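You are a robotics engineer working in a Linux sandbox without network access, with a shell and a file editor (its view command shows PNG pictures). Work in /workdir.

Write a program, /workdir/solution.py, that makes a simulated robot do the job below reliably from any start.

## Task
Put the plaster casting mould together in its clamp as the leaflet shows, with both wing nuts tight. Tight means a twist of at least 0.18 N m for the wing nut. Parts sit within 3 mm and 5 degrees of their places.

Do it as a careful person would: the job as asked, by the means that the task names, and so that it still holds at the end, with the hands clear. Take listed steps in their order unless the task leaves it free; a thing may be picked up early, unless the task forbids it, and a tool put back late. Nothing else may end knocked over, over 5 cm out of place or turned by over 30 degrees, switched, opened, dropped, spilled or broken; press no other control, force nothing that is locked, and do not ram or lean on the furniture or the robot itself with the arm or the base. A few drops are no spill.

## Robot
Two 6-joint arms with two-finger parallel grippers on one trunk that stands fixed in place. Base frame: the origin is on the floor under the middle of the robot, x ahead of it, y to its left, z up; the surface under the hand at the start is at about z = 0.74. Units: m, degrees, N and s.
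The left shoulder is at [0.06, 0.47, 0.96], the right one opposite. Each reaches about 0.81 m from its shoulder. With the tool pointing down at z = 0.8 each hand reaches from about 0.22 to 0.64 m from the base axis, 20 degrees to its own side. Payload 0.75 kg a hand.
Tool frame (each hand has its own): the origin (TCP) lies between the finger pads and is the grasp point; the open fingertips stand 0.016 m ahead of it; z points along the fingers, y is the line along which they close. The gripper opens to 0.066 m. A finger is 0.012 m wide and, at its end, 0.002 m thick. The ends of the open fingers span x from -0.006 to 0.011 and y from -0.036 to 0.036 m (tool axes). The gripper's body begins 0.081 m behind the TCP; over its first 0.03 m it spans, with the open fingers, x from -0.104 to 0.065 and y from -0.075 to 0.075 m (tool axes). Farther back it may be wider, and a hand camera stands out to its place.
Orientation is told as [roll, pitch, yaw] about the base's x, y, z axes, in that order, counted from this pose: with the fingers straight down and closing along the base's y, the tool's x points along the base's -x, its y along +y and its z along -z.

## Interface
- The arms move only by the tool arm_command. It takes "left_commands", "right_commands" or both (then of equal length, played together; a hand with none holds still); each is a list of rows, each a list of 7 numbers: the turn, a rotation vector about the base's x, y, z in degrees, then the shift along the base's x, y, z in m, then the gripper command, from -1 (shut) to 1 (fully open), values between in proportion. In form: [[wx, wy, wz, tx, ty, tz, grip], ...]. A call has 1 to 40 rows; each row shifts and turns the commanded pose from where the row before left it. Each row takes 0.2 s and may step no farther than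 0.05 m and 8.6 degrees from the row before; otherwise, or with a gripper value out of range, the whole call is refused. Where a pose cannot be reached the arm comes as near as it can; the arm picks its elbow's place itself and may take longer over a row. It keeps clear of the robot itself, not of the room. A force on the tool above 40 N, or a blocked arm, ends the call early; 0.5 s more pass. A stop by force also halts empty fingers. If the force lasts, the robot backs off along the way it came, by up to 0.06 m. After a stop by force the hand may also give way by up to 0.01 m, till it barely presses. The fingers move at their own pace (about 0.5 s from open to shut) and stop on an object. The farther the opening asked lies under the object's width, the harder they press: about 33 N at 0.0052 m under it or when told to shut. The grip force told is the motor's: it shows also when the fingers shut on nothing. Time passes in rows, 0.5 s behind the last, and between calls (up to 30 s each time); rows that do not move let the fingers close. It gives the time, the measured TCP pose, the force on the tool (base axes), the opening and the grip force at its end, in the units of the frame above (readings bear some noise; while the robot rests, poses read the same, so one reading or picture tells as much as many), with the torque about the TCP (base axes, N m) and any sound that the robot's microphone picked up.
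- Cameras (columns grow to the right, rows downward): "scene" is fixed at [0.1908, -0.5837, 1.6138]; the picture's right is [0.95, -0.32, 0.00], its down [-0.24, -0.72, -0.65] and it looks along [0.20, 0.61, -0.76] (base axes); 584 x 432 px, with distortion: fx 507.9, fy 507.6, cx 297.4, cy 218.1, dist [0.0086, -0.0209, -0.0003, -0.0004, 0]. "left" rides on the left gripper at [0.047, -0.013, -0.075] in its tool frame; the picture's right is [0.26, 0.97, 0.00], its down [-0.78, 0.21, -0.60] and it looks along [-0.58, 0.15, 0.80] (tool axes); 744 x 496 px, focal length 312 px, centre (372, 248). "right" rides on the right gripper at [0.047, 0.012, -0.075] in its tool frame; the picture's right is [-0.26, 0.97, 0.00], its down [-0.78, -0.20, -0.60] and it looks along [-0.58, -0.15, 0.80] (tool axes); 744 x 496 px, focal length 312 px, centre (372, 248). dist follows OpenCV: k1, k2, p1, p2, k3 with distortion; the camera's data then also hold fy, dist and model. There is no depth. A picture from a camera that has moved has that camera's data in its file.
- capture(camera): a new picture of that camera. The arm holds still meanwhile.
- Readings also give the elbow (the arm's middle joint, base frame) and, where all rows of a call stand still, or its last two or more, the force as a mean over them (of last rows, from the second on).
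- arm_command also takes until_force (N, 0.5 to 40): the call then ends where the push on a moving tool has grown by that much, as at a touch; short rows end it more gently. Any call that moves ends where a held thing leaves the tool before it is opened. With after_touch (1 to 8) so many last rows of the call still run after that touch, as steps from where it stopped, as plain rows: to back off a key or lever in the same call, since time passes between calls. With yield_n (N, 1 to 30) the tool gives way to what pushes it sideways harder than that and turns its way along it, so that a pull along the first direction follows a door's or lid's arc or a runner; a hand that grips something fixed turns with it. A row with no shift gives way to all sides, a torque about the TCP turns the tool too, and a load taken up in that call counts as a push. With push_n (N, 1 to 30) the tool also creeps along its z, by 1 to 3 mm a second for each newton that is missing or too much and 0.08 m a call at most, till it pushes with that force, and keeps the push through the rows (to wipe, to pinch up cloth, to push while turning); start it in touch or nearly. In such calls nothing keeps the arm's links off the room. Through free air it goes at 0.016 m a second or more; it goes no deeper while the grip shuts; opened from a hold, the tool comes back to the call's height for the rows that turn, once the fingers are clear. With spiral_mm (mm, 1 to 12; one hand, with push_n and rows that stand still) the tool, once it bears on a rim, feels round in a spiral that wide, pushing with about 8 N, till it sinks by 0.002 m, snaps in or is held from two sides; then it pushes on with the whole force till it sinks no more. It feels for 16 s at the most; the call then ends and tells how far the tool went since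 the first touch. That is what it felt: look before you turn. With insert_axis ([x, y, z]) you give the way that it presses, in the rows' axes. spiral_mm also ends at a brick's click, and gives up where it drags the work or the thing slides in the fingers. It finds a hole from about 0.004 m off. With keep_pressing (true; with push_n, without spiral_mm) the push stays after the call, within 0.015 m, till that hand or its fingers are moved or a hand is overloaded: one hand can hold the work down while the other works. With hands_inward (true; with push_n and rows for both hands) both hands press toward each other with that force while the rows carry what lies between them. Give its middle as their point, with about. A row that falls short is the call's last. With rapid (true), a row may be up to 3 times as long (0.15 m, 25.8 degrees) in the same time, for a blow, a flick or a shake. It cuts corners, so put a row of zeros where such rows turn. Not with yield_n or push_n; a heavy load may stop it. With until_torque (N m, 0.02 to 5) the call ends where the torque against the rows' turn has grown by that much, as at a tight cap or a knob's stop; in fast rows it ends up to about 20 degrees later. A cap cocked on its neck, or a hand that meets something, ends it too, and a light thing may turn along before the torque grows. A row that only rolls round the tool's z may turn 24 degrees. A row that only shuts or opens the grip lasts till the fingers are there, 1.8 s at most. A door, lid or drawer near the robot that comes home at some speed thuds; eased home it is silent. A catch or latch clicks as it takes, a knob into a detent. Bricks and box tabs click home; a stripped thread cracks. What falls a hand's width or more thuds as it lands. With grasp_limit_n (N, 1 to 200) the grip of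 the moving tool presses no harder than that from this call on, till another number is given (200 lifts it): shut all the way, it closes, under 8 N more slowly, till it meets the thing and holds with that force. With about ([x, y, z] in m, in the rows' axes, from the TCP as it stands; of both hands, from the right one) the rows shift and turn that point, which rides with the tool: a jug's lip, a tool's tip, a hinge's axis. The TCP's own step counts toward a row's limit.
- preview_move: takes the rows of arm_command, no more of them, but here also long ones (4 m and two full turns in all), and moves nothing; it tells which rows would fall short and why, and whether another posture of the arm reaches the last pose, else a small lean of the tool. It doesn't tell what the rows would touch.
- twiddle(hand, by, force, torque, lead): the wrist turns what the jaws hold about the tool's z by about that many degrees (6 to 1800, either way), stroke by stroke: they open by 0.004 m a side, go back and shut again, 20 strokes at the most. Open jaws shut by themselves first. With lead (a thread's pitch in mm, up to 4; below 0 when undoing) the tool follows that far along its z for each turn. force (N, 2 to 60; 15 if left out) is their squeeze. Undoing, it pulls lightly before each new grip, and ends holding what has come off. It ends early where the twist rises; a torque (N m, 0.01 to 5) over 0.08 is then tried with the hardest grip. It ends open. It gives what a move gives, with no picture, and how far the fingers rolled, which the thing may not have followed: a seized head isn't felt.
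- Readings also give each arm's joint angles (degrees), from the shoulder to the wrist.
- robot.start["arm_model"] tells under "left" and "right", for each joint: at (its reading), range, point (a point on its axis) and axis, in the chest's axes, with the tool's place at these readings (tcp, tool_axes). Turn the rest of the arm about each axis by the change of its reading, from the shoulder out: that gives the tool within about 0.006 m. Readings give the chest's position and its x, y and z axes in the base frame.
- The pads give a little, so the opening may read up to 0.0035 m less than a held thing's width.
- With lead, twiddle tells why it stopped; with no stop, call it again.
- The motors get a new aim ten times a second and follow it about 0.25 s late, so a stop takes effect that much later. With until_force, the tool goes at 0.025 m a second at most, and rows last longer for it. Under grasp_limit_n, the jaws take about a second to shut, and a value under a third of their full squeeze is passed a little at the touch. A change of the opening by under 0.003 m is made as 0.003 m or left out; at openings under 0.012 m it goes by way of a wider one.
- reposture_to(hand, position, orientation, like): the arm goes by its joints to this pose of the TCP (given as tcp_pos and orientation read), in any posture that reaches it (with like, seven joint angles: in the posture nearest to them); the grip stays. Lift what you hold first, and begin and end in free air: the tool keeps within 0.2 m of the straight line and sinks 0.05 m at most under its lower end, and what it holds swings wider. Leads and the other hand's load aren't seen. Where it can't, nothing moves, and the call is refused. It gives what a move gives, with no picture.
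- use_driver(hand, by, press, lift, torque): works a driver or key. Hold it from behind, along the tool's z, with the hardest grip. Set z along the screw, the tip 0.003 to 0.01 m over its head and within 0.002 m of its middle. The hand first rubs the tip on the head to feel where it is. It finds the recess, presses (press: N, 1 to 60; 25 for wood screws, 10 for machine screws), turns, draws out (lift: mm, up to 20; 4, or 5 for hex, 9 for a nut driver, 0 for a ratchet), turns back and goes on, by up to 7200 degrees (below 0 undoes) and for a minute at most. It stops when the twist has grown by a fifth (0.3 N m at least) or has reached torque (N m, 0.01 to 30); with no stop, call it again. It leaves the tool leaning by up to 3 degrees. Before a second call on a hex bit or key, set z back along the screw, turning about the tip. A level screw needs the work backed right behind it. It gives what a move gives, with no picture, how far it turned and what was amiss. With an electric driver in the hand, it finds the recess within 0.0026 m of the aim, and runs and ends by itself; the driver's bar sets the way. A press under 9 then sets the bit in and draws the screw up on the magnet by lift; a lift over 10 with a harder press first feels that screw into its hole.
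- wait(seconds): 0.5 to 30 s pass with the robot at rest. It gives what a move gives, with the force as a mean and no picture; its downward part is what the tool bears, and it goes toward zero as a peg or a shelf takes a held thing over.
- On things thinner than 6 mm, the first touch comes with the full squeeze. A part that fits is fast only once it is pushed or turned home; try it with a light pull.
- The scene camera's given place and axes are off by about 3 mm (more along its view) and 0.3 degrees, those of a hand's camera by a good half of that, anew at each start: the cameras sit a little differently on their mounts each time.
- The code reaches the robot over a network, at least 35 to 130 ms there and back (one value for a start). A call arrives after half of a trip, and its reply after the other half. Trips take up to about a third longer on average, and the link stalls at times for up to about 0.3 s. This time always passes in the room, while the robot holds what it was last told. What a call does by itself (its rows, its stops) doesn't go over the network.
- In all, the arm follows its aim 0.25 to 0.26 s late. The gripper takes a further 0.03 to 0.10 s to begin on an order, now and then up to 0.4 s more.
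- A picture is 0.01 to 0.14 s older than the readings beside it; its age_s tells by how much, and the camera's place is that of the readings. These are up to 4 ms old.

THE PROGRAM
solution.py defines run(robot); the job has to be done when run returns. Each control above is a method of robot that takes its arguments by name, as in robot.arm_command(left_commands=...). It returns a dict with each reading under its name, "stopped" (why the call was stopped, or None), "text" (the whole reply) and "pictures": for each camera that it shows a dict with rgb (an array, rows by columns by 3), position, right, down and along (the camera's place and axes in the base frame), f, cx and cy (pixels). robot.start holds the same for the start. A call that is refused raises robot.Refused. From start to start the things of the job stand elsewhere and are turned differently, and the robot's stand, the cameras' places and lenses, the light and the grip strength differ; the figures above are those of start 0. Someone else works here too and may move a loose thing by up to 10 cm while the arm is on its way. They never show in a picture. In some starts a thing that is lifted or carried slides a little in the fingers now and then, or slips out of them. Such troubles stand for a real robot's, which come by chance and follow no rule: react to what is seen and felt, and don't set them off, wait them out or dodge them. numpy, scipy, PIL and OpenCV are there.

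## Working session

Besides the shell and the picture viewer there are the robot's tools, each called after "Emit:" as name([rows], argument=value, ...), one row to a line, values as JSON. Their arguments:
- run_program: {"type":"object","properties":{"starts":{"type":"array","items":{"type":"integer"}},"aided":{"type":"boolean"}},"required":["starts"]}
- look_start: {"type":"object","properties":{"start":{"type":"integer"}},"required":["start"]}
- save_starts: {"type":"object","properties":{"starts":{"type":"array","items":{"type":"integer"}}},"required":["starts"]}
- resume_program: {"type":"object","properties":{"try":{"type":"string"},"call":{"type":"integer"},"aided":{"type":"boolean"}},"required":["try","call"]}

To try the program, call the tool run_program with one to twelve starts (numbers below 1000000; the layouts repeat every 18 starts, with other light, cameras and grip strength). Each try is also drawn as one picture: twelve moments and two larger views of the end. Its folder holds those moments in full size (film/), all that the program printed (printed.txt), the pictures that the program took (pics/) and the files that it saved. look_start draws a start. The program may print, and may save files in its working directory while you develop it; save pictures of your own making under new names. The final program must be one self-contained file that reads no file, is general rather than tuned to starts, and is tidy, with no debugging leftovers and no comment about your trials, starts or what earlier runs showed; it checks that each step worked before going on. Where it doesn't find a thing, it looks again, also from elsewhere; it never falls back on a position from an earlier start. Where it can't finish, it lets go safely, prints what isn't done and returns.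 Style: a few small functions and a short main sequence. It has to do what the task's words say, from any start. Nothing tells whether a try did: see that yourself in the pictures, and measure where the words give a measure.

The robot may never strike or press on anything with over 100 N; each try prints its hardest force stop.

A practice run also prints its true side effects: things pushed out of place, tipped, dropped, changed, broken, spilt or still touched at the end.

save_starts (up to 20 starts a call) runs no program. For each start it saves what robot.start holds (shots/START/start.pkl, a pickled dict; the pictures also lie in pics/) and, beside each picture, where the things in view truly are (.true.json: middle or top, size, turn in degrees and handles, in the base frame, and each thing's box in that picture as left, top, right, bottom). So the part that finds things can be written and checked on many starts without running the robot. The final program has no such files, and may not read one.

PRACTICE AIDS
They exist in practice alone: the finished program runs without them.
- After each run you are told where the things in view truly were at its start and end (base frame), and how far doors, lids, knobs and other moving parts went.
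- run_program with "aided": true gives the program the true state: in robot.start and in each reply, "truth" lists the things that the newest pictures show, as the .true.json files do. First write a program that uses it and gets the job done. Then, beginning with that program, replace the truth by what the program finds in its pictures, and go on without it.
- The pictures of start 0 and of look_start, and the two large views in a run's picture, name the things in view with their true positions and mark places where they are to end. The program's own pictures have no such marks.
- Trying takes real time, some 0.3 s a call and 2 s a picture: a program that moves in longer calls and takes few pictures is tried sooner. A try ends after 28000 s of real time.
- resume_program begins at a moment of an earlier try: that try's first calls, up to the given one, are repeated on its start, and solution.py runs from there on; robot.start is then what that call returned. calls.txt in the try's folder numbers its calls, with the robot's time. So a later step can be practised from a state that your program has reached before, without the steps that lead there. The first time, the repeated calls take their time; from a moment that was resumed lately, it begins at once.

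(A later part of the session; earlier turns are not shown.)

```bash
cd /workdir/dev; python ev.py 66 | sed 's/| [0-9]* [lr]-nut.*//' | cut -c1-1500; python t25.py 66
```

```text
== 066_start110 survey 25 | 37#10 foot l t-20/w42 (4,5,9,15,2,-0) | 88#31 side r t30/l5/w16 (-0) | 122#42 side r t5/w16 * () | 144#48 side l t-15/w16 (14,1) | 179#61 side r t-20/w16 (13,3,2) | 217#76 side l t-35/w16 * () | 236#82 side l t-15/w16 (14,2,1) | 274#97 collar l t-15/w24 (11,1) | 309#110 bar l t-30/w50 (28,14,1) | 346#125 nut r t5/w38 * () | 370#131 nut l t-10/w38 (6,0) | 401#144 nut r t15/w38 (7,0) 
  !! The mould is together and both wing nuts are tight.
  real 2439 cpu 338
== 066_start111 survey 25 | 41#10 foot l t5/w42 * () | 65#16 foot r t-35/w42 (5,0) | 98#29 side r t30/l5/w16 (1) | 128#40 side r t35/l-5/w16 (11,6,0) | 168#55 side r t-15/w16 (15,5,0) | 204#70 side r t-30/w16 * () | 225#76 side r t-15/w16 (15,7,0) | 262#91 collar l t5/w24 * () | 288#97 collar r t-30/w24 (8,1) | 320#110 bar l t20/l-10/w10 * () | 344#116 bar r t-30/w50 (26,26,43,33,24,13,-1) | 399#139 nut r t5/w38 * () | 419#145 nut l t-25/w38 (7,0) | 455#158 nut r t-25/w18 (8,6,18,16,10,0) 
  !! The mould is together and both wing nuts are tight.
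  real 2775 cpu 372
== 066_start112 survey 25 | 39#10 nut l t-45/s12/w4 * 
  !! Trying again, since the nut has slipped out of the hand.
  | 54#14 nut l t-35/w18 * () | 73#20 foot l t5/w42 (4,-0) | 107#33 side l t-15/w16 (6,0) | 140#46 side l t15/w16 (14,6,0) | 177#61 side r t-5/w16 * () | 202#67 side l t5/w16 (11,6,0) | 239#82 side r t-20/w16 * () | 264#88 side l t10/w16 (14,3,-0) | 301#103 collar l t10/w24 (3,0) | 334#116 bar l t0/l5/w10 * () | 354#122 bar l t5/w50 (26,15,0) | 390#137 nut l t5/w38 (6,0) | 423#150 nut l t-5/w38 (4,0) 
  !! Trying again, since the left wing nut is not to be seen on its rod.
  [706 confirm nut 2 calls -> left wing nut] 
  !! The mould is together and both wing nuts are tight.
  real 2967 cpu 381
== 066_start113 survey 25 | 37#10 foot l t-15/w42 (3,0) | 71#23 side r t-35/l-5/w16 (1) | 102#34 side l t-15/w16 (15,1) | 141#47 side r t-15/w16 (15,2,0) | 178#62 side r t-15/w16 (16,10,0) | 218#77 collar l t25/w24 (8,0) | 255#90 bar l t-25/w50 (25,12,-0) | 293#105 nut r t5/w38 * () | 314#111 nut l t-5/w38 (6,0) | 346#124 nut r t-10/w38 (5,-0) 
  !! The mould is together and both wing nuts are tight.
  real 2384 cpu 325
== 066_start114 survey 28 | 39#11 foot l t-20/w42 (2) | 69#22 side r t-35/w16 (0) | 97#33 side r t-5/w16 * () | 120#39 side l t-20/w16 (16,3,2) | 161#54 side r t-20/w16 (14,3,1) | 200#69 side r t50/s-10/l10/w16 * () | 222#75 side r t-15/w16 (16,6,1) | 261#90 collar l t-15/w24 (0) | 292#101 bar l t-30/l15/w10 * () | 311#107 bar l t-30/w50 (26,15,-0) | 349#122 nut l t-10/w38 (5,-0) | 383#135 nut r t-10/w38 (8,0) 
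  !! The mould is together and both wing nuts are tight.
  real 2471 cpu 334
== 066_start115 survey 36 | 53#13 foot l t25/w42 (10,0) | 94#26 side r t-5/w16 * () | 117#32 side l t30/l-5/w16 
  !! Trying again, since the side has slipped out of the hand.
  | 138#37 side r t0/w16 * () | 161#43 side l t30/l-5/w16 (0) | 192#54 side r t5/w16 * () | 218#60 side l t-20/w16 (11,4,1) | 256#75 side l t-40/w16 
  !! Trying again, since the side has slipped out of the hand.
  
     263#77 RESCUE side at [286. 82. 15.] back r 449 dir 13 
     275#79 ROLL right cost 0.2 opening 58 tool z [-22. 24. -95.] 
     278#80 RESCUED True side at [810. -234. 35.] up r 786 dir 206 
     278#80 NO PLAN 
     278#80 RESCUE side at [476. -14. 20.] ridge r 618 dir 201 
     289#82 SHOVE left cost 0.3 [497. 40. 9.] -> [463. 2. 9.] tilt 11 
     291#83 RESCUED True side at [321. 46. 35.] up r 498 dir 195 | 304#86 side l t35/w16 (12,6,1) 
     332#98 NO PLAN 
     332#98 RESCUE side at [811. -235. 35.] up r 787 dir 206 
     332#98 RESCUED False side at [811. -235. 35.] up r 787 dir 206 
  !! Stopped: the side is out of reach. Not done: front side, collar, bar, left wing nut, right wing nut, tightening.
  real 2074 cpu 396
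== 066_start116 survey 25 
  !! Trying again, since the foot is not where it was.
  | 39#11 foot r t25/w42 (3,-0) | 77#24 side r t30/l5/w16 (2,1) 
  !! Trying again, since the side has slipped out of the hand.
  | 132#41 side r t-35/l5/w16 (15,6,2) | 168#56 side r t15/w16 (10,6,0) | 209#71 side r t20/l15/w16 * () | 228#77 side r t-15/w16 (14,4,0) | 266#92 collar l t35/w24 (10,0) | 303#105 bar l t-15/w50 * () | 330#111 bar r t30/w50 
  !! Trying again, since the bar has slipped out of the hand.
  | 345#115 bar r t30/w50 (26,17,-0) | 382#130 nut r t5/w38 * () | 405#136 nut l t-25/w38 (6,3,0) | 442#151 nut r t-10/w38 (3,-0) 
  !! The mould is together and both wing nuts are tight.
  real 2801 cpu 364
== 066_start117 survey 31 | 41#12 foot r t-5/w42 (5,2) | 77#25 side r t-15/w16 (0) | 105#36 side r t15/w16 (14,6,0) | 144#51 side r t5/w16 (15,4,0) | 179#66 side r t10/w16 (13,6,0) | 218#82 collar l t40/w24 (10,1) | 251#95 bar l t-20/w50 * () | 276#101 bar r t-5/w50 (28,16,-0) | 311#116 nut r t-20/w38 (7,1) | 345#129 nut r t5/w38 (7,-0) 
  !! The mould is together and both wing nuts are tight.
  real 2565 cpu 325
== 066_start118 survey 25 | 37#10 side l t-45/w16 * () | 61#16 nut l t-20/s10/w38 * () | 80#22 foot l t0/w42 (3,3,3) | 121#37 side l t-15/w16 (1) | 154#48 side r t-30/w16 * () | 179#54 side l t5/w16 (17,2,-0) 
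  !! Trying again, since the side has slipped out of the hand.
  | 235#72 side l t-15/w16 (14,6,0) | 272#87 side r t-5/w16 * () | 296#93 side l t-5/w16 (11,3,0) | 331#108 collar l t5/w24 (6,0) | 366#121 bar l t-5/w50 (24,16,0) | 406#136 nut l t5/w38 (2,-1) | 439#149 nut r t-25/w38 (8,0) 
  !! The mould is together and both wing nuts are tight.
  real 2487 cpu 363
== 066_start119 survey 25 | 38#10 side l t50/s20/l-10/w16 * () | 60#16 foot l t-20/w42 (9,1) | 98#29 side r t30/l5/w16 (6,1) | 131#42 side l t-15/w16 (14,4,1) | 169#57 side r t-15/w16 (15,1) | 205#70 side r t-15/w16 (12,3,0) | 242#85 collar l t-15/w24 (8,1) | 276#98 bar l t-30/w50 (24,14,2) | 312#113 nut r t5/w38 * () | 333#119 nut l t-10/w38 (0) | 362#130 nut r t-10/w38 (6,-0) 
  !! The mould is together and both wing nuts are tight.
  real 2484 cpu 327
== 066_start120 survey 69 | 85#24 foot r t-35/w42 (8,0) | 118#37 side r t30/l5/w16 (6,2) | 152#50 side r t35/w16 (17,6,2) | 193#65 side r t15/w16 (14,2,1) [228 STOP : force on tool passed its limit at 40 N ] 
  !! Trying again, since the fingers did not get a good hold of the side.
  | 242#83 side r t20/l15/w16 * () | 265#89 side r t15/w16 [291 confirm side 0 calls -> loose] (14,4,1) UNSEATED | 305#104 side r t-15/w16 (14,0) | 339#117 collar l t35/w24 (8,1) | 375#130 bar l t-10/w50 * () | 398#136 bar r t-30/w50 (23,13,-0) | 438#151 nut r t5/w38 * () | 460#157 nut l t-25/w38 (7,0) | 497#170 nut r t-15/w18 (7,7,19,14,7,0) 
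  !! The mould is together and both wing nuts are tight.
  real 3060 cpu 518
== 066_start121 survey 48 | 60#17 foot l t0/w42 (6,0) | 92#30 side l t-15/w16 (0) | 125#41 side r t5/w16 * () | 151#47 side l t5/w16 (13,4,0) | 188#62 side r t0/w16 * () | 212#68 side l t-15/w16 (17,0) | 249#81 side r t-35/w16 * () | 274#87 side l t5/w16 (16,6,0) 
  !! Trying again, since the collar is not where it was.
  
  !! Trying again, since the collar is not where it was.
  | 316#104 collar l t5/w24 (2,0) | 349#117 bar l t-25/w50 (26,16,0) | 385#132 nut r t-15/w38 * () | 408#138 nut l t5/w38 (6,0) | 440#151 nut r t-25/w38 (8,0) 
  !! The mould is together and both wing nuts are tight.
  real 3110 cpu 418
066_start110 | R 2041+1940=3981(0.14) 2041+2123=4164(0.14) 2041+2236=4277(0.36) | L 2083+2235=4318(0.21) 2161+2235=4396(0.50) | R 2161+2244=4405(0.72) | L 2199+2244=4443(0.76) | R 2199+2244=4443(0.56) | L 2213+2244=4457(0.65) 

066_start111 | R 1852+1954=3806(0.15) 1852+2142=3994(0.19) 1852+2313=4165(0.31) | L 1946+2314=4260(0.18) 2042+2314=4356(0.36) 2104+2312=4416(0.60) | R 2104+2319=4423(0.22) | L 2157+2313=4470(0.27) 2159+2313=4472(0.44) 2159+2311=4470(0.74P) | R 2159+2310=4469(0.93) | L 2160+2309=4469(0.64P) 

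066_start112 | R 1963+1962=3925(0.11) 1963+2177=4140(0.14) 1944+2337=4281(0.32) | L | L | R | R 1952+2339=4291(0.38) | L 1976+2337=4313(0.24) 2137+2331=4468(0.51) | R 2135+2331=4466(0.32) 2132+2332=4464(0.55) | L 2156+2329=4485(0.26) 2155+2329=4484(0.21) 2153+2328=4481(0.29) 2152+2328=4480(0.29) 2151+2327=4478(0.38) 2159+2327=4486(0.51) | R 2154+2389=4543(0.48) 2151+2390=4541(0.45P) | L 2158+2388=4546(0.45) 2157+2388=4545(0.27) 2156+2387=4543(0.29) 2158+2386=4544(0.38) 2157+2385=4542(0.30) 2157+2384=4541(0.34) 2159+2383=4542(0.50P) | R 2156+2389=4545(1.06) 

066_start113 | R 2011+2022=4033(0.14) 2011+2067=4078(0.17) 2011+2201=4212(0.19) 2011+2231=4242(0.41) | L 2047+2231=4278(0.14) 2180+2231=4411(0.42) 2181+2231=4412(0.60) | R 2180+2297=4477(0.93) | L 2183+2296=4479(1.09P) | R 2182+2304=4486(1.00) 

066_start114 | R 1990+2023=4013(0.15) 1990+2213=4203(0.18) 1984+2345=4329(0.31) | L 2025+2341=4366(0.19) 2048+2340=4388(0.66) | R 2044+2384=4428(0.46P) | L 2145+2377=4522(1.12) | R 2144+2379=4523(0.40) 2141+2384=4525(0.39P) | L 2142+2382=4524(1.02) 

066_start116 | R 2057+1997=4054(0.18) 2057+2061=4118(0.17) 2057+2194=4251(0.23) 2057+2225=4282(0.24) 2050+2286=4336(0.44) | L 2168+2280=4448(0.63) | R 2168+2289=4457(0.23) | L 2185+2288=4473(0.58) | R 2184+2294=4478(1.45) | L 2229+2294=4523(0.61) | R 2229+2298=4527(0.49) 2228+2309=4537(0.18) 2227+2326=4553(0.83) | L 2229+2326=4555(0.92) | R 2227+2341=4568(0.84) 

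066_start117 | R 2063+2004=4067(0.17) 2063+2183=4246(0.16) 2063+2235=4298(0.20) 2062+2321=4383(0.34) | L 2105+2313=4418(0.18) 2118+2311=4429(0.50) | R 2118+2332=4450(1.22) | L 2140+2330=4470(0.20) 2190+2326=4516(0.59) | R 2190+2326=4516(0.32) 2189+2356=4545(0.47) 2188+2354=4542(0.47) 2188+2355=4543(0.44) 2186+2355=4541(0.36) 2186+2353=4539(0.61P) | L 2191+2346=4537(1.20P) | R 2190+2349=4539(0.40) 2188+2352=4540(0.51P) 

066_start118 | R 1971+1890=3861(0.34) | L 2190+1890=4080(0.17) 2362+1889=4251(0.32) 2416+1888=4304(1.19) | R 2416+1891=4307(0.31P) | L 2417+1891=4308(0.56P) 

066_start119 | R 1891+1899=3790(0.19) 1891+2009=3900(0.15) 1891+2188=4079(0.23) 1892+2287=4179(0.32) | L 1992+2287=4279(0.17) 2077+2287=4364(0.38) 2160+2285=4445(0.59P) | R 2159+2380=4539(0.47P) | L 2159+2374=4533(0.24) | R 2159+2396=4555(0.36) 2159+2399=4558(0.51) | L 2160+2393=4553(0.38P) | R 2160+2405=4565(0.53) 

066_start120 | R 2028+2080=4108(0.25) 2029+2259=4288(0.20) 2029+2302=4331(0.28) 2030+2322=4352(0.27) 2030+2340=4370(0.35) | L 2074+2338=4412(0.23) 2171+2333=4504(0.37) 2184+2332=4516(1.13) | R 2182+2374=4556(0.87) | L 2182+2374=4556(0.39P) | R 2179+2374=4553(0.81) 

066_start121 | R 1929+1932=3861(0.17) 1929+2101=4030(0.22) 1929+2161=4090(0.23) 1929+2252=4181(0.31) | L 2001+2252=4253(0.43) 2128+2251=4379(0.33) 2172+2251=4423(0.48) 2172+2251=4423(0.36) 2172+2251=4423(0.39) 2172+2250=4422(0.41) 2172+2250=4422(0.27) 2172+2250=4422(0.61) | R 2170+2260=4430(0.51) | L 2171+2260=4431(0.42) 2172+2260=4432(0.44) 2172+2260=4432(0.42) 2172+2259=4431(0.40) 2172+2259=4431(0.40) 2172+2259=4431(0.41) 2172+2259=4431(0.41) 2172+2259=4431(0.41) 2172+2259=4431(0.38) 2172+2258=4430(0.35) 2172+2258=4430(0.48) 2172+2258=4430(0.46) 2171+2258=4429(0.61) 
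```

```bash
cd /workdir; cat src/p5_plan.py src/p6_handle.py
```

```text
# ---------------------------------------------------------------- choosing grasps

BACK_OFF, REGRASP, DEAD_END, SHORTLIST = 45, 2.5, 40, 40
Pinch = namedtuple("Pinch", "place direction width opening cost slant lean past", defaults=(0, 0, 0, 0))
PINCHES = {
    "foot": [Pinch((0, 0, 15), a, 42, 62, past=5) for a in range(0, 180, 15)],
    "side": [Pinch((0, 37, z), 0, 16, 36, cost, slant=40, lean=20) for z, cost in ((53, 0), (58, 1.5))],
    "collar": [Pinch(carry(turn("z", a), np.array([0, 43, 8.5])), a, 24, 44, slant=30) for a in range(0, 360, 90)],
    "bar": [Pinch((0, y, 3), 90, 50, 66, (y / 30) ** 2, slant=16) for y in range(-60, 61, 15)]
    + [Pinch((x, 0, 3), 90, 10, 24, cost=5, lean=20) for x in (-20, 20)],
    "nut": [Pinch((0, 0, 7), 0, 38, 58, slant=20, lean=15, past=5)]
    + [Pinch((0, 0, 2.5), a, 18, 52, cost=2, lean=10, past=7) for a in range(60, 121, 5)]
    + [Pinch((0, y, 10), 90, 4, 22, cost=3, slant=24, lean=10, past=5) for y in (-17, 17)],
    "lying nut": [Pinch((12, 0, 1), 0, 38, 52, slant=24, past=5)],
}


class Grasp:
    """The tool tilts about the line of the jaws. To reach far it may also slant or lean; the part then gives way."""

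    def __init__(self, pinch, rest, flip, tilt, slant, lean):
        self.width, self.tilt, self.slant, self.lean = pinch.width, tilt, slant, lean
        self.opening = min(WIDEST, round(pinch.opening + (abs(slant) + abs(lean)) * (pinch.width > 10) / 2))
        x, y, z = pinch.place
        z = max(z, min(z, 2.5) + self.opening / 2 * abs(np.sin(np.radians(lean)))) + 5.5 * abs(np.sin(np.radians(tilt)))
        self.at = inv(rest) @ shift(x, y, z) @ turn("z", pinch.direction + flip)
        self.firm = slant == 0 and abs(lean) <= 5 and pinch.width > 5
        self.awkward = (max(0, abs(tilt) - 30) / 8) ** 2 + pinch.cost  # What it costs more to seat a part so.
        self.cost = pinch.cost + (tilt / 30) ** 2 + abs(slant) / 4 + abs(lean) / 3
        self.past = pinch.past * np.sin(np.radians(tilt))  # Tilted fingers reach past the middle of a round part.
        self.pose = self.skewed(1)

    def skewed(self, share):
        return (self.at @ turn("z", share * self.slant) @ shift(x=-self.past)
                @ turn("x", share * self.lean) @ turn("y", self.tilt) @ DOWN @ shift(*-TIP))


@lru_cache(None)
def grasps(kind):
    rest = FALLEN["nut"][0] if kind == "lying nut" else np.eye(4)
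    return [Grasp(pinch, rest, *angles) for pinch in PINCHES[kind] for angles in product(
        (0, 180), range(-55, 56, 5), np.unique(np.linspace(-pinch.slant, pinch.slant, 9)), range(-pinch.lean, pinch.lean + 1, 5))]


class Target:
    """Where a part may go, the cost of going there, and how high above it a part that misses would land."""

    def __init__(self, local, cost, step=None, base=None):
        self.local, self.cost, self.step, self.base = local, cost, step, base
        self.rim, self.outward, self.wall = (step.rim, step.outward, step.wall) if step else (0, 0, 0)

    def pose(self, height=0, outward=0):
        return shift(z=height) @ (self.base.pose() if self.base else np.eye(4)) @ self.local @ shift(y=outward)

    def above(self):
        return self.pose(self.rim + 16, 2 * self.outward)

    def entrance(self):
        return self.pose(self.wall + 14, 4 * self.outward) if self.wall else self.above()

    def opening(self, width):
        """How far the fingers open to let go here; a part that leans needs room to right itself."""
        return min(WIDEST, round(width + 12 + 2 * np.degrees(np.arccos(min(1, self.local[2, 2])))))


def strain(arm, tools, above, wary=1):
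    """What it costs an arm to work at these tool poses and at those above them; infinite if it can't."""
    q = arm.aim(tools)
    stretch = np.maximum(*(norm(wrist(arm.hand, T), axis=-1) for T in (tools, above)))
    fine = (stretch < REACH - 2) & ((q > LIMITS[0]) & (q < LIMITS[1])).all(-1)
    cost = wary * (np.maximum(0, stretch - 575) / 20) ** 2 + (q[..., 3] / 90) ** 2 + (q[..., 5] / 130) ** 4 + (20 / q[..., 4]) ** 2
    return np.where(fine, cost, np.inf)


def take_costs(arm, poses, grasp):
    return strain(arm, poses @ grasp, shift(z=20) @ poses @ grasp)


def put_costs(arm, targets, tools):
    """For each target and each of these grasps, the cost of putting the part there; it may turn a little in the hand."""
    poses, above = (np.array(column)[:, None] @ tools for column in zip(*((t.pose(), t.above()) for t in targets)))
    return strain(arm, poses, above, wary=3) + [[t.cost] for t in targets]


def fits(cell, arm, thing, T, opening):
    """Whether the opened hand has room at T and on its way there."""
    obstacles = cell.obstacles(but=[thing]) + TABLE_AND_TRUNK
    return all(clearance(*body, *obstacle) > cell.margin for back in (5, BACK_OFF)
               for body in arm.body(T @ shift(z=-back), opening) for obstacle in obstacles)


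def can_take(cell, arm, thing, grasp):
    return (clearance(gripper(grasp.opening - 5, arm.hand), grasp.pose, thing.shape, np.eye(4)) > -0.1
            and fits(cell, arm, thing, thing.pose() @ grasp.pose, grasp.opening))


def cheapest(table, allowed, count=1):
    """The indices of the lowest finite entries of a table that are allowed."""
    order = np.argsort(table, None)[:min(15 * SHORTLIST, np.isfinite(table).sum())]
    return list(islice((i for i in zip(*np.unravel_index(order, table.shape)) if allowed(*i)), count))


def free_spots(cell, thing, seats):
    """Targets on the table; the best are those from which a part can be taken to a seat with a new grasp."""
    firm = [g for g in grasps(thing.kind) if g.firm]
    table = np.array([put_costs(arm, seats, np.array([g.pose for g in firm])) + [g.cost + g.awkward for g in firm]
                      + thing.failures[arm] for arm in cell.arms])
    endings = cheapest(table, lambda a, s, g: fits(
        cell, cell.arms[a], thing, seats[s].pose() @ firm[g].pose, seats[s].opening(firm[g].width)), SHORTLIST)
    poses = np.array([shift(x, y) @ turn("z", yaw) @ shift(*-thing.shape.centre[:2]) for x in range(320, 620, 55)
                      for y in range(-400, 401, 50) for yaw in range(0, SYMMETRY[thing.kind], 30)])
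    onward = np.min([np.full(len(poses), DEAD_END)] + [
        table[a, s, g] + take_costs(cell.arms[a], poses, firm[g].pose) for a, s, g in endings], 0)
    obstacles = cell.obstacles(but=[thing])
    return [Target(T, REGRASP + thing.regrasps + cost) for T, cost in zip(poses, onward)
            if carry(T, thing.shape.sole)[:, 0].min() > 280
            and all(clearance(thing.shape, T, *obstacle) >= 30 for obstacle in obstacles)]


def best_target(cell, arm, thing, tool, width, targets):
    """The cheapest target for a part in this grasp, with its cost."""
    table = put_costs(arm, targets, tool[None])[:, 0] if targets else np.zeros(0)
    for (t,) in cheapest(table, lambda t: fits(cell, arm, thing, targets[t].pose() @ tool, targets[t].opening(width))):
        return table[t], targets[t]
    return np.inf, None


Move = namedtuple("Move", "cost thing arm grasp targets", defaults=(np.inf, None, None, None, None))


def discourage(move):
    """Make moves like one that has failed dearer."""
    move.thing.failures[move.arm] += 1
    for grasp in grasps(move.thing.kind):
        grasp.cost += grasp.width == move.grasp.width and abs(grasp.tilt - move.grasp.tilt) <= 10


def access(cell, thing):
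    """The least cost of taking a part at all."""
    options = grasps(thing.kind)
    table = np.array([take_costs(arm, thing.pose(), np.array([g.pose for g in options])) + [g.cost for g in options]
                      for arm in cell.arms])
    return min([np.inf] + [table[i] for i in cheapest(table, lambda a, g: can_take(cell, cell.arms[a], thing, options[g]))])


def best_move(cell, thing, targets):
    """The cheapest way to take a part to one of the targets."""
    best, seating = Move(), any(t.step for t in targets)
    usable = [g for g in grasps("lying " * bool(tipped(thing.pose())) + thing.kind) if g.firm or not seating]
    tools = np.array([g.pose for g in usable])
    for arm in cell.arms if targets else ():
        taking = take_costs(arm, thing.pose(), tools) + [g.cost + seating * g.awkward for g in usable] + thing.failures[arm]
        least = taking + (put_costs(arm, targets, tools).min(0) if seating else min(t.cost for t in targets))
        for (g,) in cheapest(least, lambda g: can_take(cell, arm, thing, usable[g]), SHORTLIST):
            if least[g] < best.cost:
                cost = taking[g] + best_target(cell, arm, thing, tools[g], usable[g].width, targets)[0]
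                best = Move(cost, thing, arm, usable[g], targets) if cost < best.cost else best
    return best


def plan(cell, things, seats):
    """The best next move of one of the things: to a seat, or to a spot where it can be grasped better; if any."""
    for cell.margin in (5, 3, 1):
        moves = [best_move(cell, thing, seats) for thing in things]
        if min(move.cost for move in moves) > REGRASP + 2:
            moves += [best_move(cell, thing, free_spots(cell, thing, seats)) for thing in things]
        best = min(moves, key=lambda move: move.cost)
        if best.cost < DEAD_END:
            return best
    return None


# ---------------------------------------------------------------- picking and placing

COLLAR_Z = FOOT_FLOOR + SIDE_HEIGHT - RECESS
BAR_Z = BOARD_TOP + COLLAR_Z + COLLAR_HEIGHT
THREAD_Z = ROD_TOP - 7.2
Step = namedtuple("Step", "name kind pose rim outward wall leans", defaults=(0, 0, (0,)))
STEPS = [
    Step("foot", "foot", shift(z=BOARD_TOP), RECESS),
    Step("back side", "side", shift(z=FOOT_FLOOR) @ turn("z", -90), RECESS, 5, leans=range(0, 13, 3)),
    Step("left side", "side", shift(z=FOOT_FLOOR), RECESS, 5, SIDE_HEIGHT),
    Step("right side", "side", shift(z=FOOT_FLOOR) @ turn("z", 180), RECESS, 5, SIDE_HEIGHT),
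    Step("front side", "side", shift(z=FOOT_FLOOR) @ turn("z", 90), RECESS, 6, SIDE_HEIGHT),
    Step("collar", "collar", shift(z=COLLAR_Z), RECESS),
    Step("bar", "bar", shift(z=BAR_Z), ROD_TOP - BAR_Z),
    Step("left wing nut", "nut", shift(0, ROD_Y, THREAD_Z), ROD_TOP - THREAD_Z),
    Step("right wing nut", "nut", shift(0, -ROD_Y, THREAD_Z), ROD_TOP - THREAD_Z),
]
MOULD = Shape(square(56, 56, BOARD_TOP, BAR_Z, PLASTER), box(-25, 25, -103, 103, BAR_Z, BAR_Z + BAR_HEIGHT), step=5)
FINGERTIPS = TIP + [[0, 10, 0], [0, -10, 0]]


def seats(cell, step):
    """The poses in which a part may go into its place. The sides and the collar go by the foot."""
    base = cell.foot if step.kind in ("side", "collar") else cell.clamp
    heel = shift(*SHAPES[step.kind].sole[0])
    return [Target(step.pose @ turn("z", yaw) @ heel @ turn("x", lean) @ inv(heel), lean / 2, step, base)
            for yaw in range(0, 360, 15 if step.kind == "nut" else SYMMETRY[step.kind]) for lean in step.leans]


def seated(cell, step):
    """The part that is in a step's place, if any."""
    return next((thing for thing in cell.parts if thing.seat is step), None)


def undone(cell):
    return [step for step in STEPS if not seated(cell, step)]


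def spots_for(cell, thing):
    """Free spots on the table, rated for the next step that needs such a part."""
    return free_spots(cell, thing, seats(cell, next(step for step in undone(cell) if step.kind == thing.kind)))


def offsets(thing, pose):
    """How far the corners of a part's sole lie from where they would be at a pose."""
    return carry(thing.pose(), thing.shape.sole) - carry(pose, thing.shape.sole)


def check_hold(cell, arm, watched=False, poses=()):
    """See how the part lies in the hand, with the other hand's camera too if it watches; it may have slid or turned."""
    thing = arm.load
    fingertips = inv(thing.local()) @ shift(*TIP)
    thing.drift(SLIP / 2, fingertips)
    views = [cell.look(eye) for eye in [arm] + [cell.other(arm)] * watched]
    tool, obstacles = arm.tool.pose(), cell.obstacles() + TABLE_AND_TRUNK
    up = tool[2, :3]
    moves = [np.r_[-way * up, 0, 0, 0] for way in (0, -5, 5, 10)] + [
        np.r_[0, 0, 0, angle * axis] for angle in (-7, 7) for axis in (up, np.eye(3)[1])]
    for _ in range(3):
        rivals = [shift(*TIP) @ twist(move) @ shift(*-TIP) @ thing.local() for move in moves] + list(poses)
        rivals = [T for T in rivals if all(clearance(thing.shape, tool @ T, *obstacle) > -4 for obstacle in obstacles)]
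        if not measure_from(views, thing, rivals, 2 * SLIP, fingertips):
            break


def close_in(cell, arm, thing, tool):
    """Bring the open fingers round a part, to a pose in its frame; gives whether they got there."""
    thing.origin = thing.pose()
    cell.park(but=arm)
    cell.travel(arm, arm.within_reach(thing.origin @ tool @ shift(z=-BACK_OFF)))
    for back, tolerance in ((22, 2.5), (0, 1.5)):
        cell.look(arm)
        if thing.lost or norm(offsets(thing, thing.origin), axis=1).max() > 15:
            raise Trouble(f"the {thing.kind} is not where it was")
        if not arm.settle(arm.within_reach(thing.pose() @ tool @ shift(z=-back)), FINGERTIPS, tolerance):
            return False
    return True


def back_off(arm):
    arm.slide(arm.within_reach(arm.tool.pose() @ shift(z=-BACK_OFF)))


def pick(cell, move):
    """Take a part and lift it; if it isn't held as it should be, let it go again where it stood."""
    arm, thing, grasp = move.arm, move.thing, move.grasp
    arm.opening = grasp.opening
    if close_in(cell, arm, thing, grasp.pose):
        arm.grip(0)
    if not arm.opening and abs(arm.width - grasp.width) <= 7 and arm.width > 0.8:
        down = arm.tool.pose()
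        arm.load = thing.put(inv(down) @ thing.pose(), loose(2, 2), arm.tool)
        arm.slide(arm.within_reach(shift(z=25) @ down))
        check_hold(cell, arm, poses=[] if grasp.firm else [inv(grasp.skewed(share)) for share in (0.5, 0)])
        if thing.score > 0.35 and norm(carry(thing.local() @ grasp.pose, TIP) - TIP) < 10:
            return
        arm.slide(down)
        arm.load = None
        thing.lay(thing.origin, 4, 4)
    arm.grip(grasp.opening)
    back_off(arm)
    cell.look(arm)
    raise Trouble(f"the fingers did not get a good hold of the {thing.kind}")


def pass_neighbours(cell, arm, target):
    """Lower the held side past the tops of its neighbours, from well outside its place."""
    thing = arm.load
    for _ in range(3):
        check_hold(cell, arm, watched=True)
        high, low = (arm.within_reach(T @ inv(thing.local())) for T in (target.entrance(), target.above()))
        arm.settle(high, carry(thing.local(), thing.shape.sole), 4)
        hovering = arm.command
        arm.slide(low)
        if offsets(thing, target.above())[:, 2].mean() < 20:
            return
        arm.send(arm.rows(hovering, 0.3))
    raise Trouble("the side catches on its neighbour")


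def insert(cell, arm, target):
    """Bring the held part down into its place, unless it has turned in the hand so that this is out of reach.

    A side is drawn in against the foot's boss, which centres it. The bar and the nuts may feel for the rods.
    """
    thing, rim, outward = arm.load, target.rim, target.outward
    entered = rim - 2.5

    def tool(height, outward=0):
        return target.pose(height, outward) @ inv(thing.local())

    def height():
        check_hold(cell, arm, watched=bool(target.step))
        return offsets(thing, target.pose())[:, 2].mean()

    def aside():
        return norm(offsets(thing, target.pose())[:, :2].mean(0)) > 3 + outward / 2

    for attempt in range(5):
        for lift, tolerance in ((9, 2.5), (5, 1.1 if target.step and not outward else 2)):
            height()
            if target.step and not arm.reaches(tool(rim + lift, outward)):
                return False
            arm.settle(tool(rim + lift, outward), carry(thing.local(), thing.shape.sole), tolerance)
        hovering = arm.command
        arm.slide(tool(rim + 2, outward), tool(rim + 1, -outward / 2), tool(rim - 5, -outward / 2))
        if not target.step:
            return True
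        now = height()
        if now > max(1.5, rim - 6):
            circle = [turn("z", a) @ [2.5, 0, -2 - a / 60, 0] for a in range(0, 361, 45)]
            arm.slide(tool(now + 2), *[shift(*v[:3]) @ tool(now, -outward / 4) for v in circle], tool(now - 8))
            now = height()
        if now > entered and attempt and thing.kind in ("bar", "nut") and not aside():
            arm.send(arm.rows(arm.command, 1) * 2, push_n=5, spiral_mm=4, insert_axis=[0, 0, -1])
            now = height()
        if 2.5 < now < entered and not aside():
            arm.slide(tool(-5))
            now = height()
        if abs(now) < min(entered, 4.5) and not aside():
            return True
        arm.send(arm.rows(hovering, 0.3))
        arm.slide(shift(z=8) @ arm.tool.pose())
        arm.synchronise()
    raise Trouble(f"the {thing.kind} does not go into its place")


def take_as_seated(thing, target):
    thing.put(target.local if thing.kind == "nut" else target.step.pose, PLAY[thing.kind], target.base)
    thing.seat, thing.lost, thing.fell = target.step, False, False


def confirm(cell, thing, views=()):
    """Look from new viewpoints till it is clear that a part is in its seat. Close by, it counts as loose; else as lost."""
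    seat, nut = thing.anchor, thing.kind == "nut"
    nearby = [shift(z=z) @ seat @ turn("z", yaw) for z in (0, 3, 6) for yaw in range(0, 1 + 165 * nut, 15)]
    corners = thing.shape.sole * (not nut)
    further = ([cell.look_at(arm, thing.middle(), 230, roll, 10)] for roll, arm in product((0, 70), cell.arms))
    for views in chain([views], further):
        views = [view for view in views if view and agreement(view, thing) is not None]
        if not views:
            continue
        if min(agreement(view, thing) for view in views) >= 0.7:
            return
        measure_from(views, thing, nearby, loose(2.5, 3))
        moved = norm(carry(thing.local(), corners) - carry(seat, corners), axis=1).max() > 3.5 + 2.5 * nut
        if moved and thing.score >= TRUSTED and min(agreement(view, thing) or 0 for view in views) > 0.4:
            thing.put(thing.pose(), loose(1, 1)).seat = None
            return
        thing.put(seat, PLAY[thing.kind], thing.parent)
        if not moved and thing.score >= TRUSTED:
            return
    thing.lose()


def check_seat(cell, arm, thing):
    """See with both cameras that a part has stayed in its seat and has knocked no side out."""
    def unseen(part):
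        return max((score for score in (agreement(view, part) for view in views) if score is not None), default=1) < 0.3

    views = [cell.look(eye) for eye in (arm, cell.other(arm))]
    doubtful = [part for part in cell.parts if part.seat and part is not thing and part.kind == thing.kind == "side" and unseen(part)]
    confirm(cell, thing, views)
    for part in doubtful:
        confirm(cell, part)


def recover(cell, things):
    """Find those of the parts that are lost. One that fell right above the next free place may have dropped into it."""
    for thing in things:
        if thing.fell and thing.kind == undone(cell)[0].kind:
            target = seats(cell, undone(cell)[0])[0]
            if thing.anchor is None or norm(offsets(thing, target.pose())[:, :2].mean(0)) < 50:
                take_as_seated(thing, target)
                confirm(cell, thing)
    cell.find(things)


def place(cell, arm, target):
    """Put the held part down at a target, draw back and see where it is."""
    thing, step = arm.load, target.step
    entrance, above, down = (T @ inv(thing.local()) for T in (target.entrance(), target.above(), target.pose()))
    cell.travel(arm, arm.within_reach(entrance))
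    if step:
        cell.watch(arm, thing, target.pose(), [entrance, above, down, down @ shift(z=-BACK_OFF)])
    if target.wall:
        pass_neighbours(cell, arm, target)
    if not insert(cell, arm, target):
        return
    arm.load = None
    arm.grip(target.opening(arm.width))
    if step:
        take_as_seated(thing, target)
        back_off(arm)
        check_seat(cell, arm, thing)
    else:
        thing.lay(upright(thing.pose()), 2, 2).regrasps += 1
        back_off(arm)
        cell.look(arm)


def target_for_load(cell, arm, targets):
    """The best target for the way that a part really lies in the hand, if any."""
    for cell.margin in (4, 2, 0, -3):
        target = best_target(cell, arm, arm.load, inv(arm.load.local()), arm.width, targets)[1]
        if target:
            return target
    return None


def set_down(cell):
    """Put whatever is held on a free spot of the table, or else back where it came from."""
    for arm in cell.arms:
        if arm.load:
            place(cell, arm, target_for_load(cell, arm, spots_for(cell, arm.load)) or Target(arm.load.origin, 0))


def carry_out(cell, move):
    """Pick a part and put it at one of the move's targets, or else on the table."""
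    try:
        pick(cell, move)
        for _ in range(4):
            target = move.arm.load and target_for_load(cell, move.arm, move.targets)
            if target:
                place(cell, move.arm, target)
        if move.arm.load:
            raise Trouble(f"the {move.thing.kind} has turned too far in the hand")
    except Trouble as trouble:
        print(f"Trying again, since {trouble}.")
        discourage(move)
        with suppress(Trouble):
            set_down(cell)
    recover(cell, [thing for thing in cell.parts if thing is move.thing or thing.fell and thing.anchor is not None])


def hemmed_in(cell, thing):
    """Whether the finished mould would make a part much harder to take."""
    cell.margin = 5
    now, cell.reserved = access(cell, thing), [(MOULD, cell.clamp.pose())]
    later, cell.reserved = access(cell, thing), []
    return later > now + 2 * REGRASP


def fetch_early(cell):
    """Bring out the parts that the finished mould would hem in."""
    for thing, _ in product(cell.parts[1:], range(3)):
        if not thing.lost and hemmed_in(cell, thing):
            move = best_move(cell, thing, spots_for(cell, thing))
            if move.cost < DEAD_END:
                carry_out(cell, move)


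def assemble(cell):
    """Work through the leaflet, always at the first step that isn't done."""
    tries = Counter()
    while undone(cell):
        step = undone(cell)[0]
        tries[step.name] += 1
        if tries[step.name] > 18:
            raise Trouble(f"the {step.name} could not be put in place")
        parts = [thing for thing in cell.parts if thing.kind == step.kind and not thing.seat]
        if all(thing.lost for thing in parts):
            recover(cell, parts)
            if seated(cell, step):
                continue
        found = [thing for thing in parts if not thing.lost]
        standing = [thing for thing in found if not tipped(thing.pose())]
        move = standing and plan(cell, standing, seats(cell, step))
        if move:
            carry_out(cell, move)
        elif not any(rescue(cell, thing) for thing in sorted(found, key=standing.__contains__)):
            raise Trouble(f"the {step.kind} " + ("is out of reach" if found else "was not found"))
```

```bash
cd /workdir; cat src/p6z_tipped.py
```

```text
# ---------------------------------------------------------------- parts that have fallen awkwardly

PRESS, HOVER, HANDY = 11, 4, 5
Stroke = namedtuple("Stroke", "cost arm path opening", defaults=(np.inf, None, None, None))


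def stroke(cell, thing, T, options):
    """Of several strokes at a part that lies at T, the cheapest that an arm has the reach and the room for."""
    def allowed(a, k):
        arm, (_, _, path, opening) = cell.arms[a], options[k]
        return (all(clearance(fingers(opening), path[0] @ shift(z=-back), thing.shape, T) > 1 for back in (0, 22))
                and all(fits(cell, arm, thing, tool, opening) for tool in path))

    paths = np.array([option.path for option in options])
    table = np.array([take_costs(arm, paths, np.eye(4)).mean(1) + [option.cost for option in options] for arm in cell.arms])
    for a, k in cheapest(table, allowed):
        return options[k]._replace(cost=table[a, k], arm=cell.arms[a])
    return Stroke()


def raising(cell, side, T):
    """How to set one open fingertip on a lying side, close to its sole, with the other one lower and beyond it."""
    on_back = T[2, 1] < 0
    edge = shift(y=44.8 if on_back else 15.6)
    standing = T @ edge @ turn("x", 90 if on_back else -95) @ inv(edge)
    if abs(T[2, 1]) < 0.98 or any(clearance(side.shape, standing, *body) < 10 for body in cell.obstacles(but=[side])):
        return Stroke()
    x, y, z = carry(T, np.array([0, 22.8 if on_back else 44.8, 5]))
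    options = []
    for slope, lean, flip in product((19, 26), range(-40, 41, 10), (1, -1)):
        opening = min(WIDEST, round((19 if on_back else 23) / np.sin(np.radians(slope))))
        tool = (shift(x, y, z + HOVER + 4 * abs(np.sin(np.radians(lean)))) @ turn("z", bearing(T[:3, 2])) @ turn("y", -slope)
                @ turn("x", lean) @ turn("z", 90 * flip) @ DOWN @ shift(y=flip * (opening / 2 + 1)) @ shift(*-TIP))
        options.append(Stroke((slope - 19) / 2 + (lean / 20) ** 2, None, [tool, tool @ shift(z=-30)], opening))
    return stroke(cell, side, T, options)


def roll_up(cell, side, best):
    """Stand up a side, which is too big to grasp when it lies: a fingertip presses on it and, as it shuts, rolls it over its edge."""
    arm, tool = best.arm, inv(side.pose()) @ best.path[0]
    arm.opening = best.opening
    if close_in(cell, arm, side, tool):
        hovering, T = arm.command, side.pose() @ tool
        ahead = -unit(side.pose()[:3, 2] * [1, 1, 0])
        arm.press(shift(z=-HOVER) @ T, ahead * max(0, 20 * abs(T[2, 1]) - 6) - [0, 0, PRESS])
        arm.grip(0)
        arm.send(arm.rows(hovering, 0.15))
    arm.follow([arm.aim(arm.within_reach(arm.tool.pose() @ shift(z=-back))) for back in (15, 30, 50, 70)], 0.2)


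def pushes(cell, thing):
    """Ways of fingertips that push a part along the table into free room, each with the pose in which it leaves the part."""
    T, obstacles = thing.pose(), cell.obstacles(but=[thing])
    middle = thing.middle()
    under = shift(*middle[:2]) @ turn("z", bearing(T[:3, 2 if tipped(T) else 0]))
    points = carry(inv(under) @ T, thing.shape.points)
    half, room = points.max(0), min(12, *(clearance(thing.shape, T, *obstacle) - 1 for obstacle in obstacles))
    for face, share, skew in product(range(4), (-0.7, -0.35, 0, 0.35, 0.7), (-20, 0, 20)):
        contact = turn("z", 90 * face) @ shift(half[face % 2] + 4, share * half[1 - face % 2], points[:, 2].min() + 8)
        point, push = contact[:3, 3], -(contact @ turn("z", skew))[:3, 0]
        step = twist(10 * np.r_[push, 0, 0, np.degrees(np.cross(point, push)[2]) / (0.5 * half[:2] @ half[:2])])
        way, at = [np.r_[carry(under @ contact, np.array([18, 0, 0])), 0], np.r_[carry(under, point), 0]], under
        for k in range(1, 13):
            at = at @ step
            way.append(np.r_[carry(at, point), k * bearing(step[:, 0])])
            end = at @ inv(under) @ T
            if at[0, 3] < min(310, middle[0]) or any(clearance(thing.shape, end, *body) < room for body in obstacles):
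                break
            if k % 2:
                yield np.array(way), end


def sweeping(cell, thing, way):
    """The stroke that takes the shut fingertips along a way, given as rows of a point and a turn."""
    heading = bearing(way[0, :3] - SHOULDER[cell.nearest_arm(way[0, :3]).hand])
    return stroke(cell, thing, thing.pose(), [Stroke((tilt / 30) ** 2, None, [
        shift(x, y, z) @ turn("z", heading) @ turn("y", -tilt) @ turn("z", roll + turned) @ DOWN @ shift(*-TIP)
        for x, y, z, turned in way], 0) for tilt in range(0, 56, 11) for roll in (0, -90, 90, 180)])


def toppling(cell, side):
    """The push that lays a side on its two ridges if it is balanced on one mitre."""
    T = side.pose()
    if not 0.6 < T[2, 1] < 0.8:
        return Stroke()
    top, outward = carry(T, np.array([np.sign(T[2, 0]) * 25, 44.8, 35])), unit(T[:3, 1] * [1, 1, 0])
    return sweeping(cell, side, np.array([np.r_[top + outward * way, 0] for way in (18, 0, -15, -30)]))


def shoving(cell, thing, now):
    """The push after which a part is clearly easier to raise or to take than now, if any."""
    def hardship(T):
        astray = 30 + norm(spots - carry(T, thing.shape.centre)[:2], axis=1).min(initial=300) / 10
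        return min(astray, raising(cell, thing, T).cost) if thing.kind == "side" and tipped(T) else astray

    spots = np.array([spot.local[:2, 3] for spot in spots_for(cell, thing)]).reshape(-1, 2)
    now = min(now, hardship(thing.pose()))
    ranked = sorted(((hardship(end) + len(way) / 8, way) for way, end in pushes(cell, thing)), key=lambda option: option[0])
    strokes = (sweeping(cell, thing, way) for cost, way in ranked if cost < now - 1)
    return next((s for s in strokes if s.arm), Stroke())


def shove(cell, thing, best):
    arm, path = best.arm, inv(thing.pose()) @ best.path
    arm.opening = 0
    if close_in(cell, arm, thing, path[0]):
        path = thing.pose() @ path
        arm.follow([arm.aim(T) for T in path], 0.15)
        thing.put(shift(*(path[-1] - path[1])[:2, 3] * 0.8) @ thing.pose(), FIRM)
        arm.slide(path[-2])
    back_off(arm)


def rescue(cell, thing):
    """Make a part that can't be taken to its place as it lies easier to take; gives whether there was a way."""
    cell.margin = 3
    if thing.kind == "nut" and tipped(thing.pose()) and raise_nut(cell, thing):
        return True
    rolling = pushing = Stroke()
    if thing.kind == "side" and tipped(thing.pose()):
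        rolling, pushing = raising(cell, thing, thing.pose()), toppling(cell, thing)
    if rolling.cost > HANDY and not pushing.arm:
        pushing = shoving(cell, thing, rolling.cost)
    if not (pushing.arm or rolling.arm):
        return False
    try:
        shove(cell, thing, pushing) if pushing.arm else roll_up(cell, thing, rolling)
    except Trouble as trouble:
        print(f"Trying again, since {trouble}.")
    thing.lose()
    cell.find([thing])
    return True


def raise_nut(cell, nut):
    """Take a nut by its wing tips and turn it upright, or lay it where that can be done; gives whether there was a way."""
    spots = spots_for(cell, nut)
    targets = [Target(spot.local @ shift(z=9.6 * abs(np.sin(np.radians(lean)))) @ turn("y", lean), spot.cost / 4 + abs(lean) / 10)
               for spot in spots for lean in range(-30, 31, 15)]
    poses = np.array([spot.local @ turn("z", flip) @ FALLEN["nut"][0] for spot in spots for flip in (0, 180)])
    turning = [g for g in grasps("lying nut") if g.firm and g.pose[2, 2] < -0.2]
    table = np.array([[take_costs(arm, poses, g.pose) + g.cost for g in turning] for arm in cell.arms])
    targets += [Target(poses[p], 15 + table[a, g, p]) for a, g, p in cheapest(
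        table, lambda a, g, p: fits(cell, cell.arms[a], nut, poses[p] @ turning[g].pose, WIDEST), SHORTLIST)]
    move = best_move(cell, nut, targets)
    if move.arm:
        carry_out(cell, move)
    return bool(move.arm)
```

```bash
cd /workdir/dev; grep -n "SPANNER" ../runs/066_start118/printed.txt; sed -n '/SPANNER right wing nut.*gap [12]\./,$p' ../runs/066_start118/printed.txt | cut -c1-190 | grep -v "^ *$" | awk 'NR<22 || NR>62'
```

```text
346:[468 922s] SPANNER left wing nut left tilt 4 gap 7.81
393:[553 1055s] SPANNER right wing nut left tilt 13 gap 7.66
440:[637 1194s] SPANNER right wing nut left tilt 13 gap 1.41
455:[659 1221s] SPANNER left wing nut left tilt 4 gap 1.31
519:[738 1305s] SPANNER right wing nut left tilt 13 gap 0.79
528:[752 1324s] SPANNER left wing nut left tilt 4 gap -0.44
[637 1194s] SPANNER right wing nut left tilt 13 gap 1.41
[642 1201s]   settle 4 calls miss [0.9 0.1 2.4] max 1.2 q [ 47.  54.  35.  -1.  79. 156.]
[645 1205s] roll -128 T 0.16 w 21.5 lag [-0.4  0.7 -2.6 -0.2  1.9 -0.6]
[646 1205s] roll -118 T 0.15 w 21.7 lag [-0.4  0.6 -2.4 -0.1  1.5 -0.5]
[647 1206s] roll -108 T 0.17 w 22.0 lag [-0.4  0.6 -2.2 -0.3  1.1 -0.5]
[648 1207s] roll -98 T 0.20 w 22.0 lag [-0.5  0.7 -2.4 -0.4  1.4 -0.3]
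[649 1208s] roll -88 T 0.13 w 22.0 lag [-0.7  0.7 -2.5 -0.4  1.3 -0.1]
[650 1209s] roll -78 T 0.15 w 22.5 lag [-0.7  0.6 -2.3 -0.4  1.  -0.1]
[651 1210s] roll -68 T 0.20 w 23.0 lag [-0.7  0.6 -2.2 -0.7  0.7 -0.4]
[652 1211s] roll -58 T 0.27 w 23.8 lag [-0.8  0.6 -2.1 -0.8  0.3 -0. ]
[653 1212s] roll -48 T 0.23 w 23.5 lag [-0.9  0.6 -1.9 -0.7 -0.3 -0.3]
[654 1213s] roll -38 T 0.34 w 23.8 lag [-0.9  0.6 -2.1 -0.9 -0.5 -0.5]
[656 1214s] look 185 left cl54 le86 co67 ba56 nu81 jump [ 0.6 -0.2  0.7  0.1 -0.1  0. ] 0.9s
[656 1214s] REL met -123 gap 1.15 yaw 133 [(124, 90.0, 0), (141, 44.0, 0), (141, -110.0, 0)]
[659 1221s] look 186 left cl90 le86 fo53 co87 ba79 nu91 jump [-0.4  0.6  0.3  0.2  0.  -0.1] 0.9s
[659 1221s] SPANNER left wing nut left tilt 4 gap 1.31
[663 1226s]   settle 3 calls miss [-0.6 -0.2  0.8] max 0.7 q [ 34.  33.  73.  -1.  71. 103.]
[666 1230s] roll -74 T 0.11 w 22.2 lag [-0.1  0.2 -1.3 -0.3  0.1 -0.1]
[667 1230s] roll -64 T 0.13 w 22.0 lag [-0.1  0.2 -1.3 -0.3  0.  -0.2]
[668 1231s] roll -53 T 0.11 w 22.0 lag [-0.1  0.1 -1.3 -0.3 -0.1  0.3]
[669 1232s] roll -44 T 0.11 w 22.0 lag [-0.1  0.2 -1.4 -0.3 -0.1 -0.3]
[716 1278s] roll 145 T 0.32 w 23.0 lag [-0.2  0.5 -1.3  0.  -0.6 -0.8]
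[717 1280s] roll 155 T 0.26 w 22.7 lag [-0.2  0.5 -1.3  0.1 -0.8 -0.3]
[719 1281s] look 188 left cl95 le86 fo25 co86 ba33 nu79 nu79 jump [-1.  -1.  -1.3  0.2  0.1 -0. ] 1.0s
[719 1281s] REL met -29 gap -0.80 yaw 129 [(124, 90.0, 1), (141, 45.0, 0), (140, -141.0, 0)]
[722 1287s]   settle 2 calls miss [-0.8 -0.2  1.3] max 1.0 q [34. 33. 75. -1. 69. 72.]
[725 1291s] roll -42 T 0.09 w 22.2 lag [-0.1  0.7 -0.9 -0.5 -0.5 -0.1]
[726 1292s] roll -32 T 0.18 w 22.5 lag [-0.1  0.7 -0.9 -0.4 -0.7 -0.1]
[727 1292s] roll -23 T 0.15 w 24.0 lag [-0.1  0.7 -0.9 -0.4 -0.2 -0.3]
[728 1293s] roll -13 T 0.32 w 23.2 lag [-0.1  0.7 -0.9 -0.4 -0.1 -0.4]
[729 1294s] roll -3 T 0.26 w 23.2 lag [-0.1  0.8 -1.  -0.4 -0.1 -0.3]
[730 1295s] roll 7 T 0.20 w 22.7 lag [-0.1  0.7 -0.9 -0.4 -0.3 -0.4]
[731 1296s] roll 17 T 0.33 w 23.0 lag [-0.1  0.7 -0.9 -0.4 -0.3 -0.6]
[732 1297s] roll 27 T 0.40 w 23.0 lag [-0.1  0.7 -0.9 -0.3 -0.3 -0.9]
[733 1298s] roll 35 T 1.19 w 26.0 lag [ 0.1  0.6 -0.7 -0.9 -0.8 -2.4]
[735 1299s] look 189 left cl98 le86 fo93 co100 ba75 nu93 nu76 jump [ 1.2 -0.3  0.1  0.2  0.1 -0.2] 0.9s
[735 1299s] REL met -37 gap -0.57 yaw 74 [(124, 90.0, 1), (141, 46.0, 0), (139, 165.0, 1)]
[738 1305s] look 190 left le86 co100 ba77 nu86 jump [-0.8 -1.5  0.2  0.2  0.3  0.3] 0.6s
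[738 1305s] SPANNER right wing nut left tilt 13 gap 0.79
[741 1309s]   settle 2 calls miss [-0.  -0.1  1.6] max 0.6 q [47. 53. 37. -1. 77. 92.]
[744 1313s] roll -63 T 0.13 w 22.5 lag [-0.4  0.  -2.3 -0.3  0.8 -0.1]
[745 1314s] roll -53 T 0.25 w 24.0 lag [-0.3 -0.1 -2.  -0.2  0.9 -0.2]
[746 1315s] roll -43 T 0.23 w 25.5 lag [-0.3 -0.  -2.1 -0.2  1.  -0.2]
[747 1316s] roll -33 T 0.31 w 26.5 lag [-0.4  0.  -2.1 -0.3  0.6 -0.6]
[749 1318s] look 191 left cl51 le86 co82 ba64 nu51 jump [ 0.4  0.1 -0.4 -0.1 -0.1 -0. ] 0.7s
[749 1318s] REL met -58 gap 1.00 yaw 133 [(124, 90.0, 1), (141, 43.0, 0), (139, 165.0, 0)]
[752 1324s] look 192 left cl93 le86 fo49 co100 ba74 nu90 jump [-0.3  0.8 -0.3 -0.1  0.1 -0. ] 0.8s
[752 1324s] SPANNER left wing nut left tilt 4 gap -0.44
[754 1328s]   settle 1 calls miss [-0.3  1.1 -1.6] max 1.2 q [34. 33. 74. -1. 70. 18.]
[757 1331s] roll 12 T 0.10 w 22.0 lag [-0.   0.1 -0.8 -0.1 -0.   0. ]
[758 1332s] roll 21 T 0.13 w 21.7 lag [-0.   0.1 -0.8 -0.1 -0.1 -0.3]
[759 1332s] roll 31 T 0.46 w 23.2 lag [-0.   0.1 -0.8 -0.2 -0.1 -0.7]
[760 1334s] roll 41 T 0.56 w 26.7 lag [ 0.1  0.2 -0.9 -0.3 -0.6 -0.6]
[762 1335s] look 193 left cl100 le86 fo100 co100 ba75 nu53 nu71 jump [-0.2  0.2 -1.2  0.1  0.2 -0.2] 0.9s
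[762 1335s] REL met 17 gap -0.41 yaw 74 [(124, 90.0, 1), (141, 43.0, 0), (139, 164.0, 0)]
The mould is together and both wing nuts are tight.
[763 1341s] MARK end
[763 1341s] real 2487 cpu 363
```

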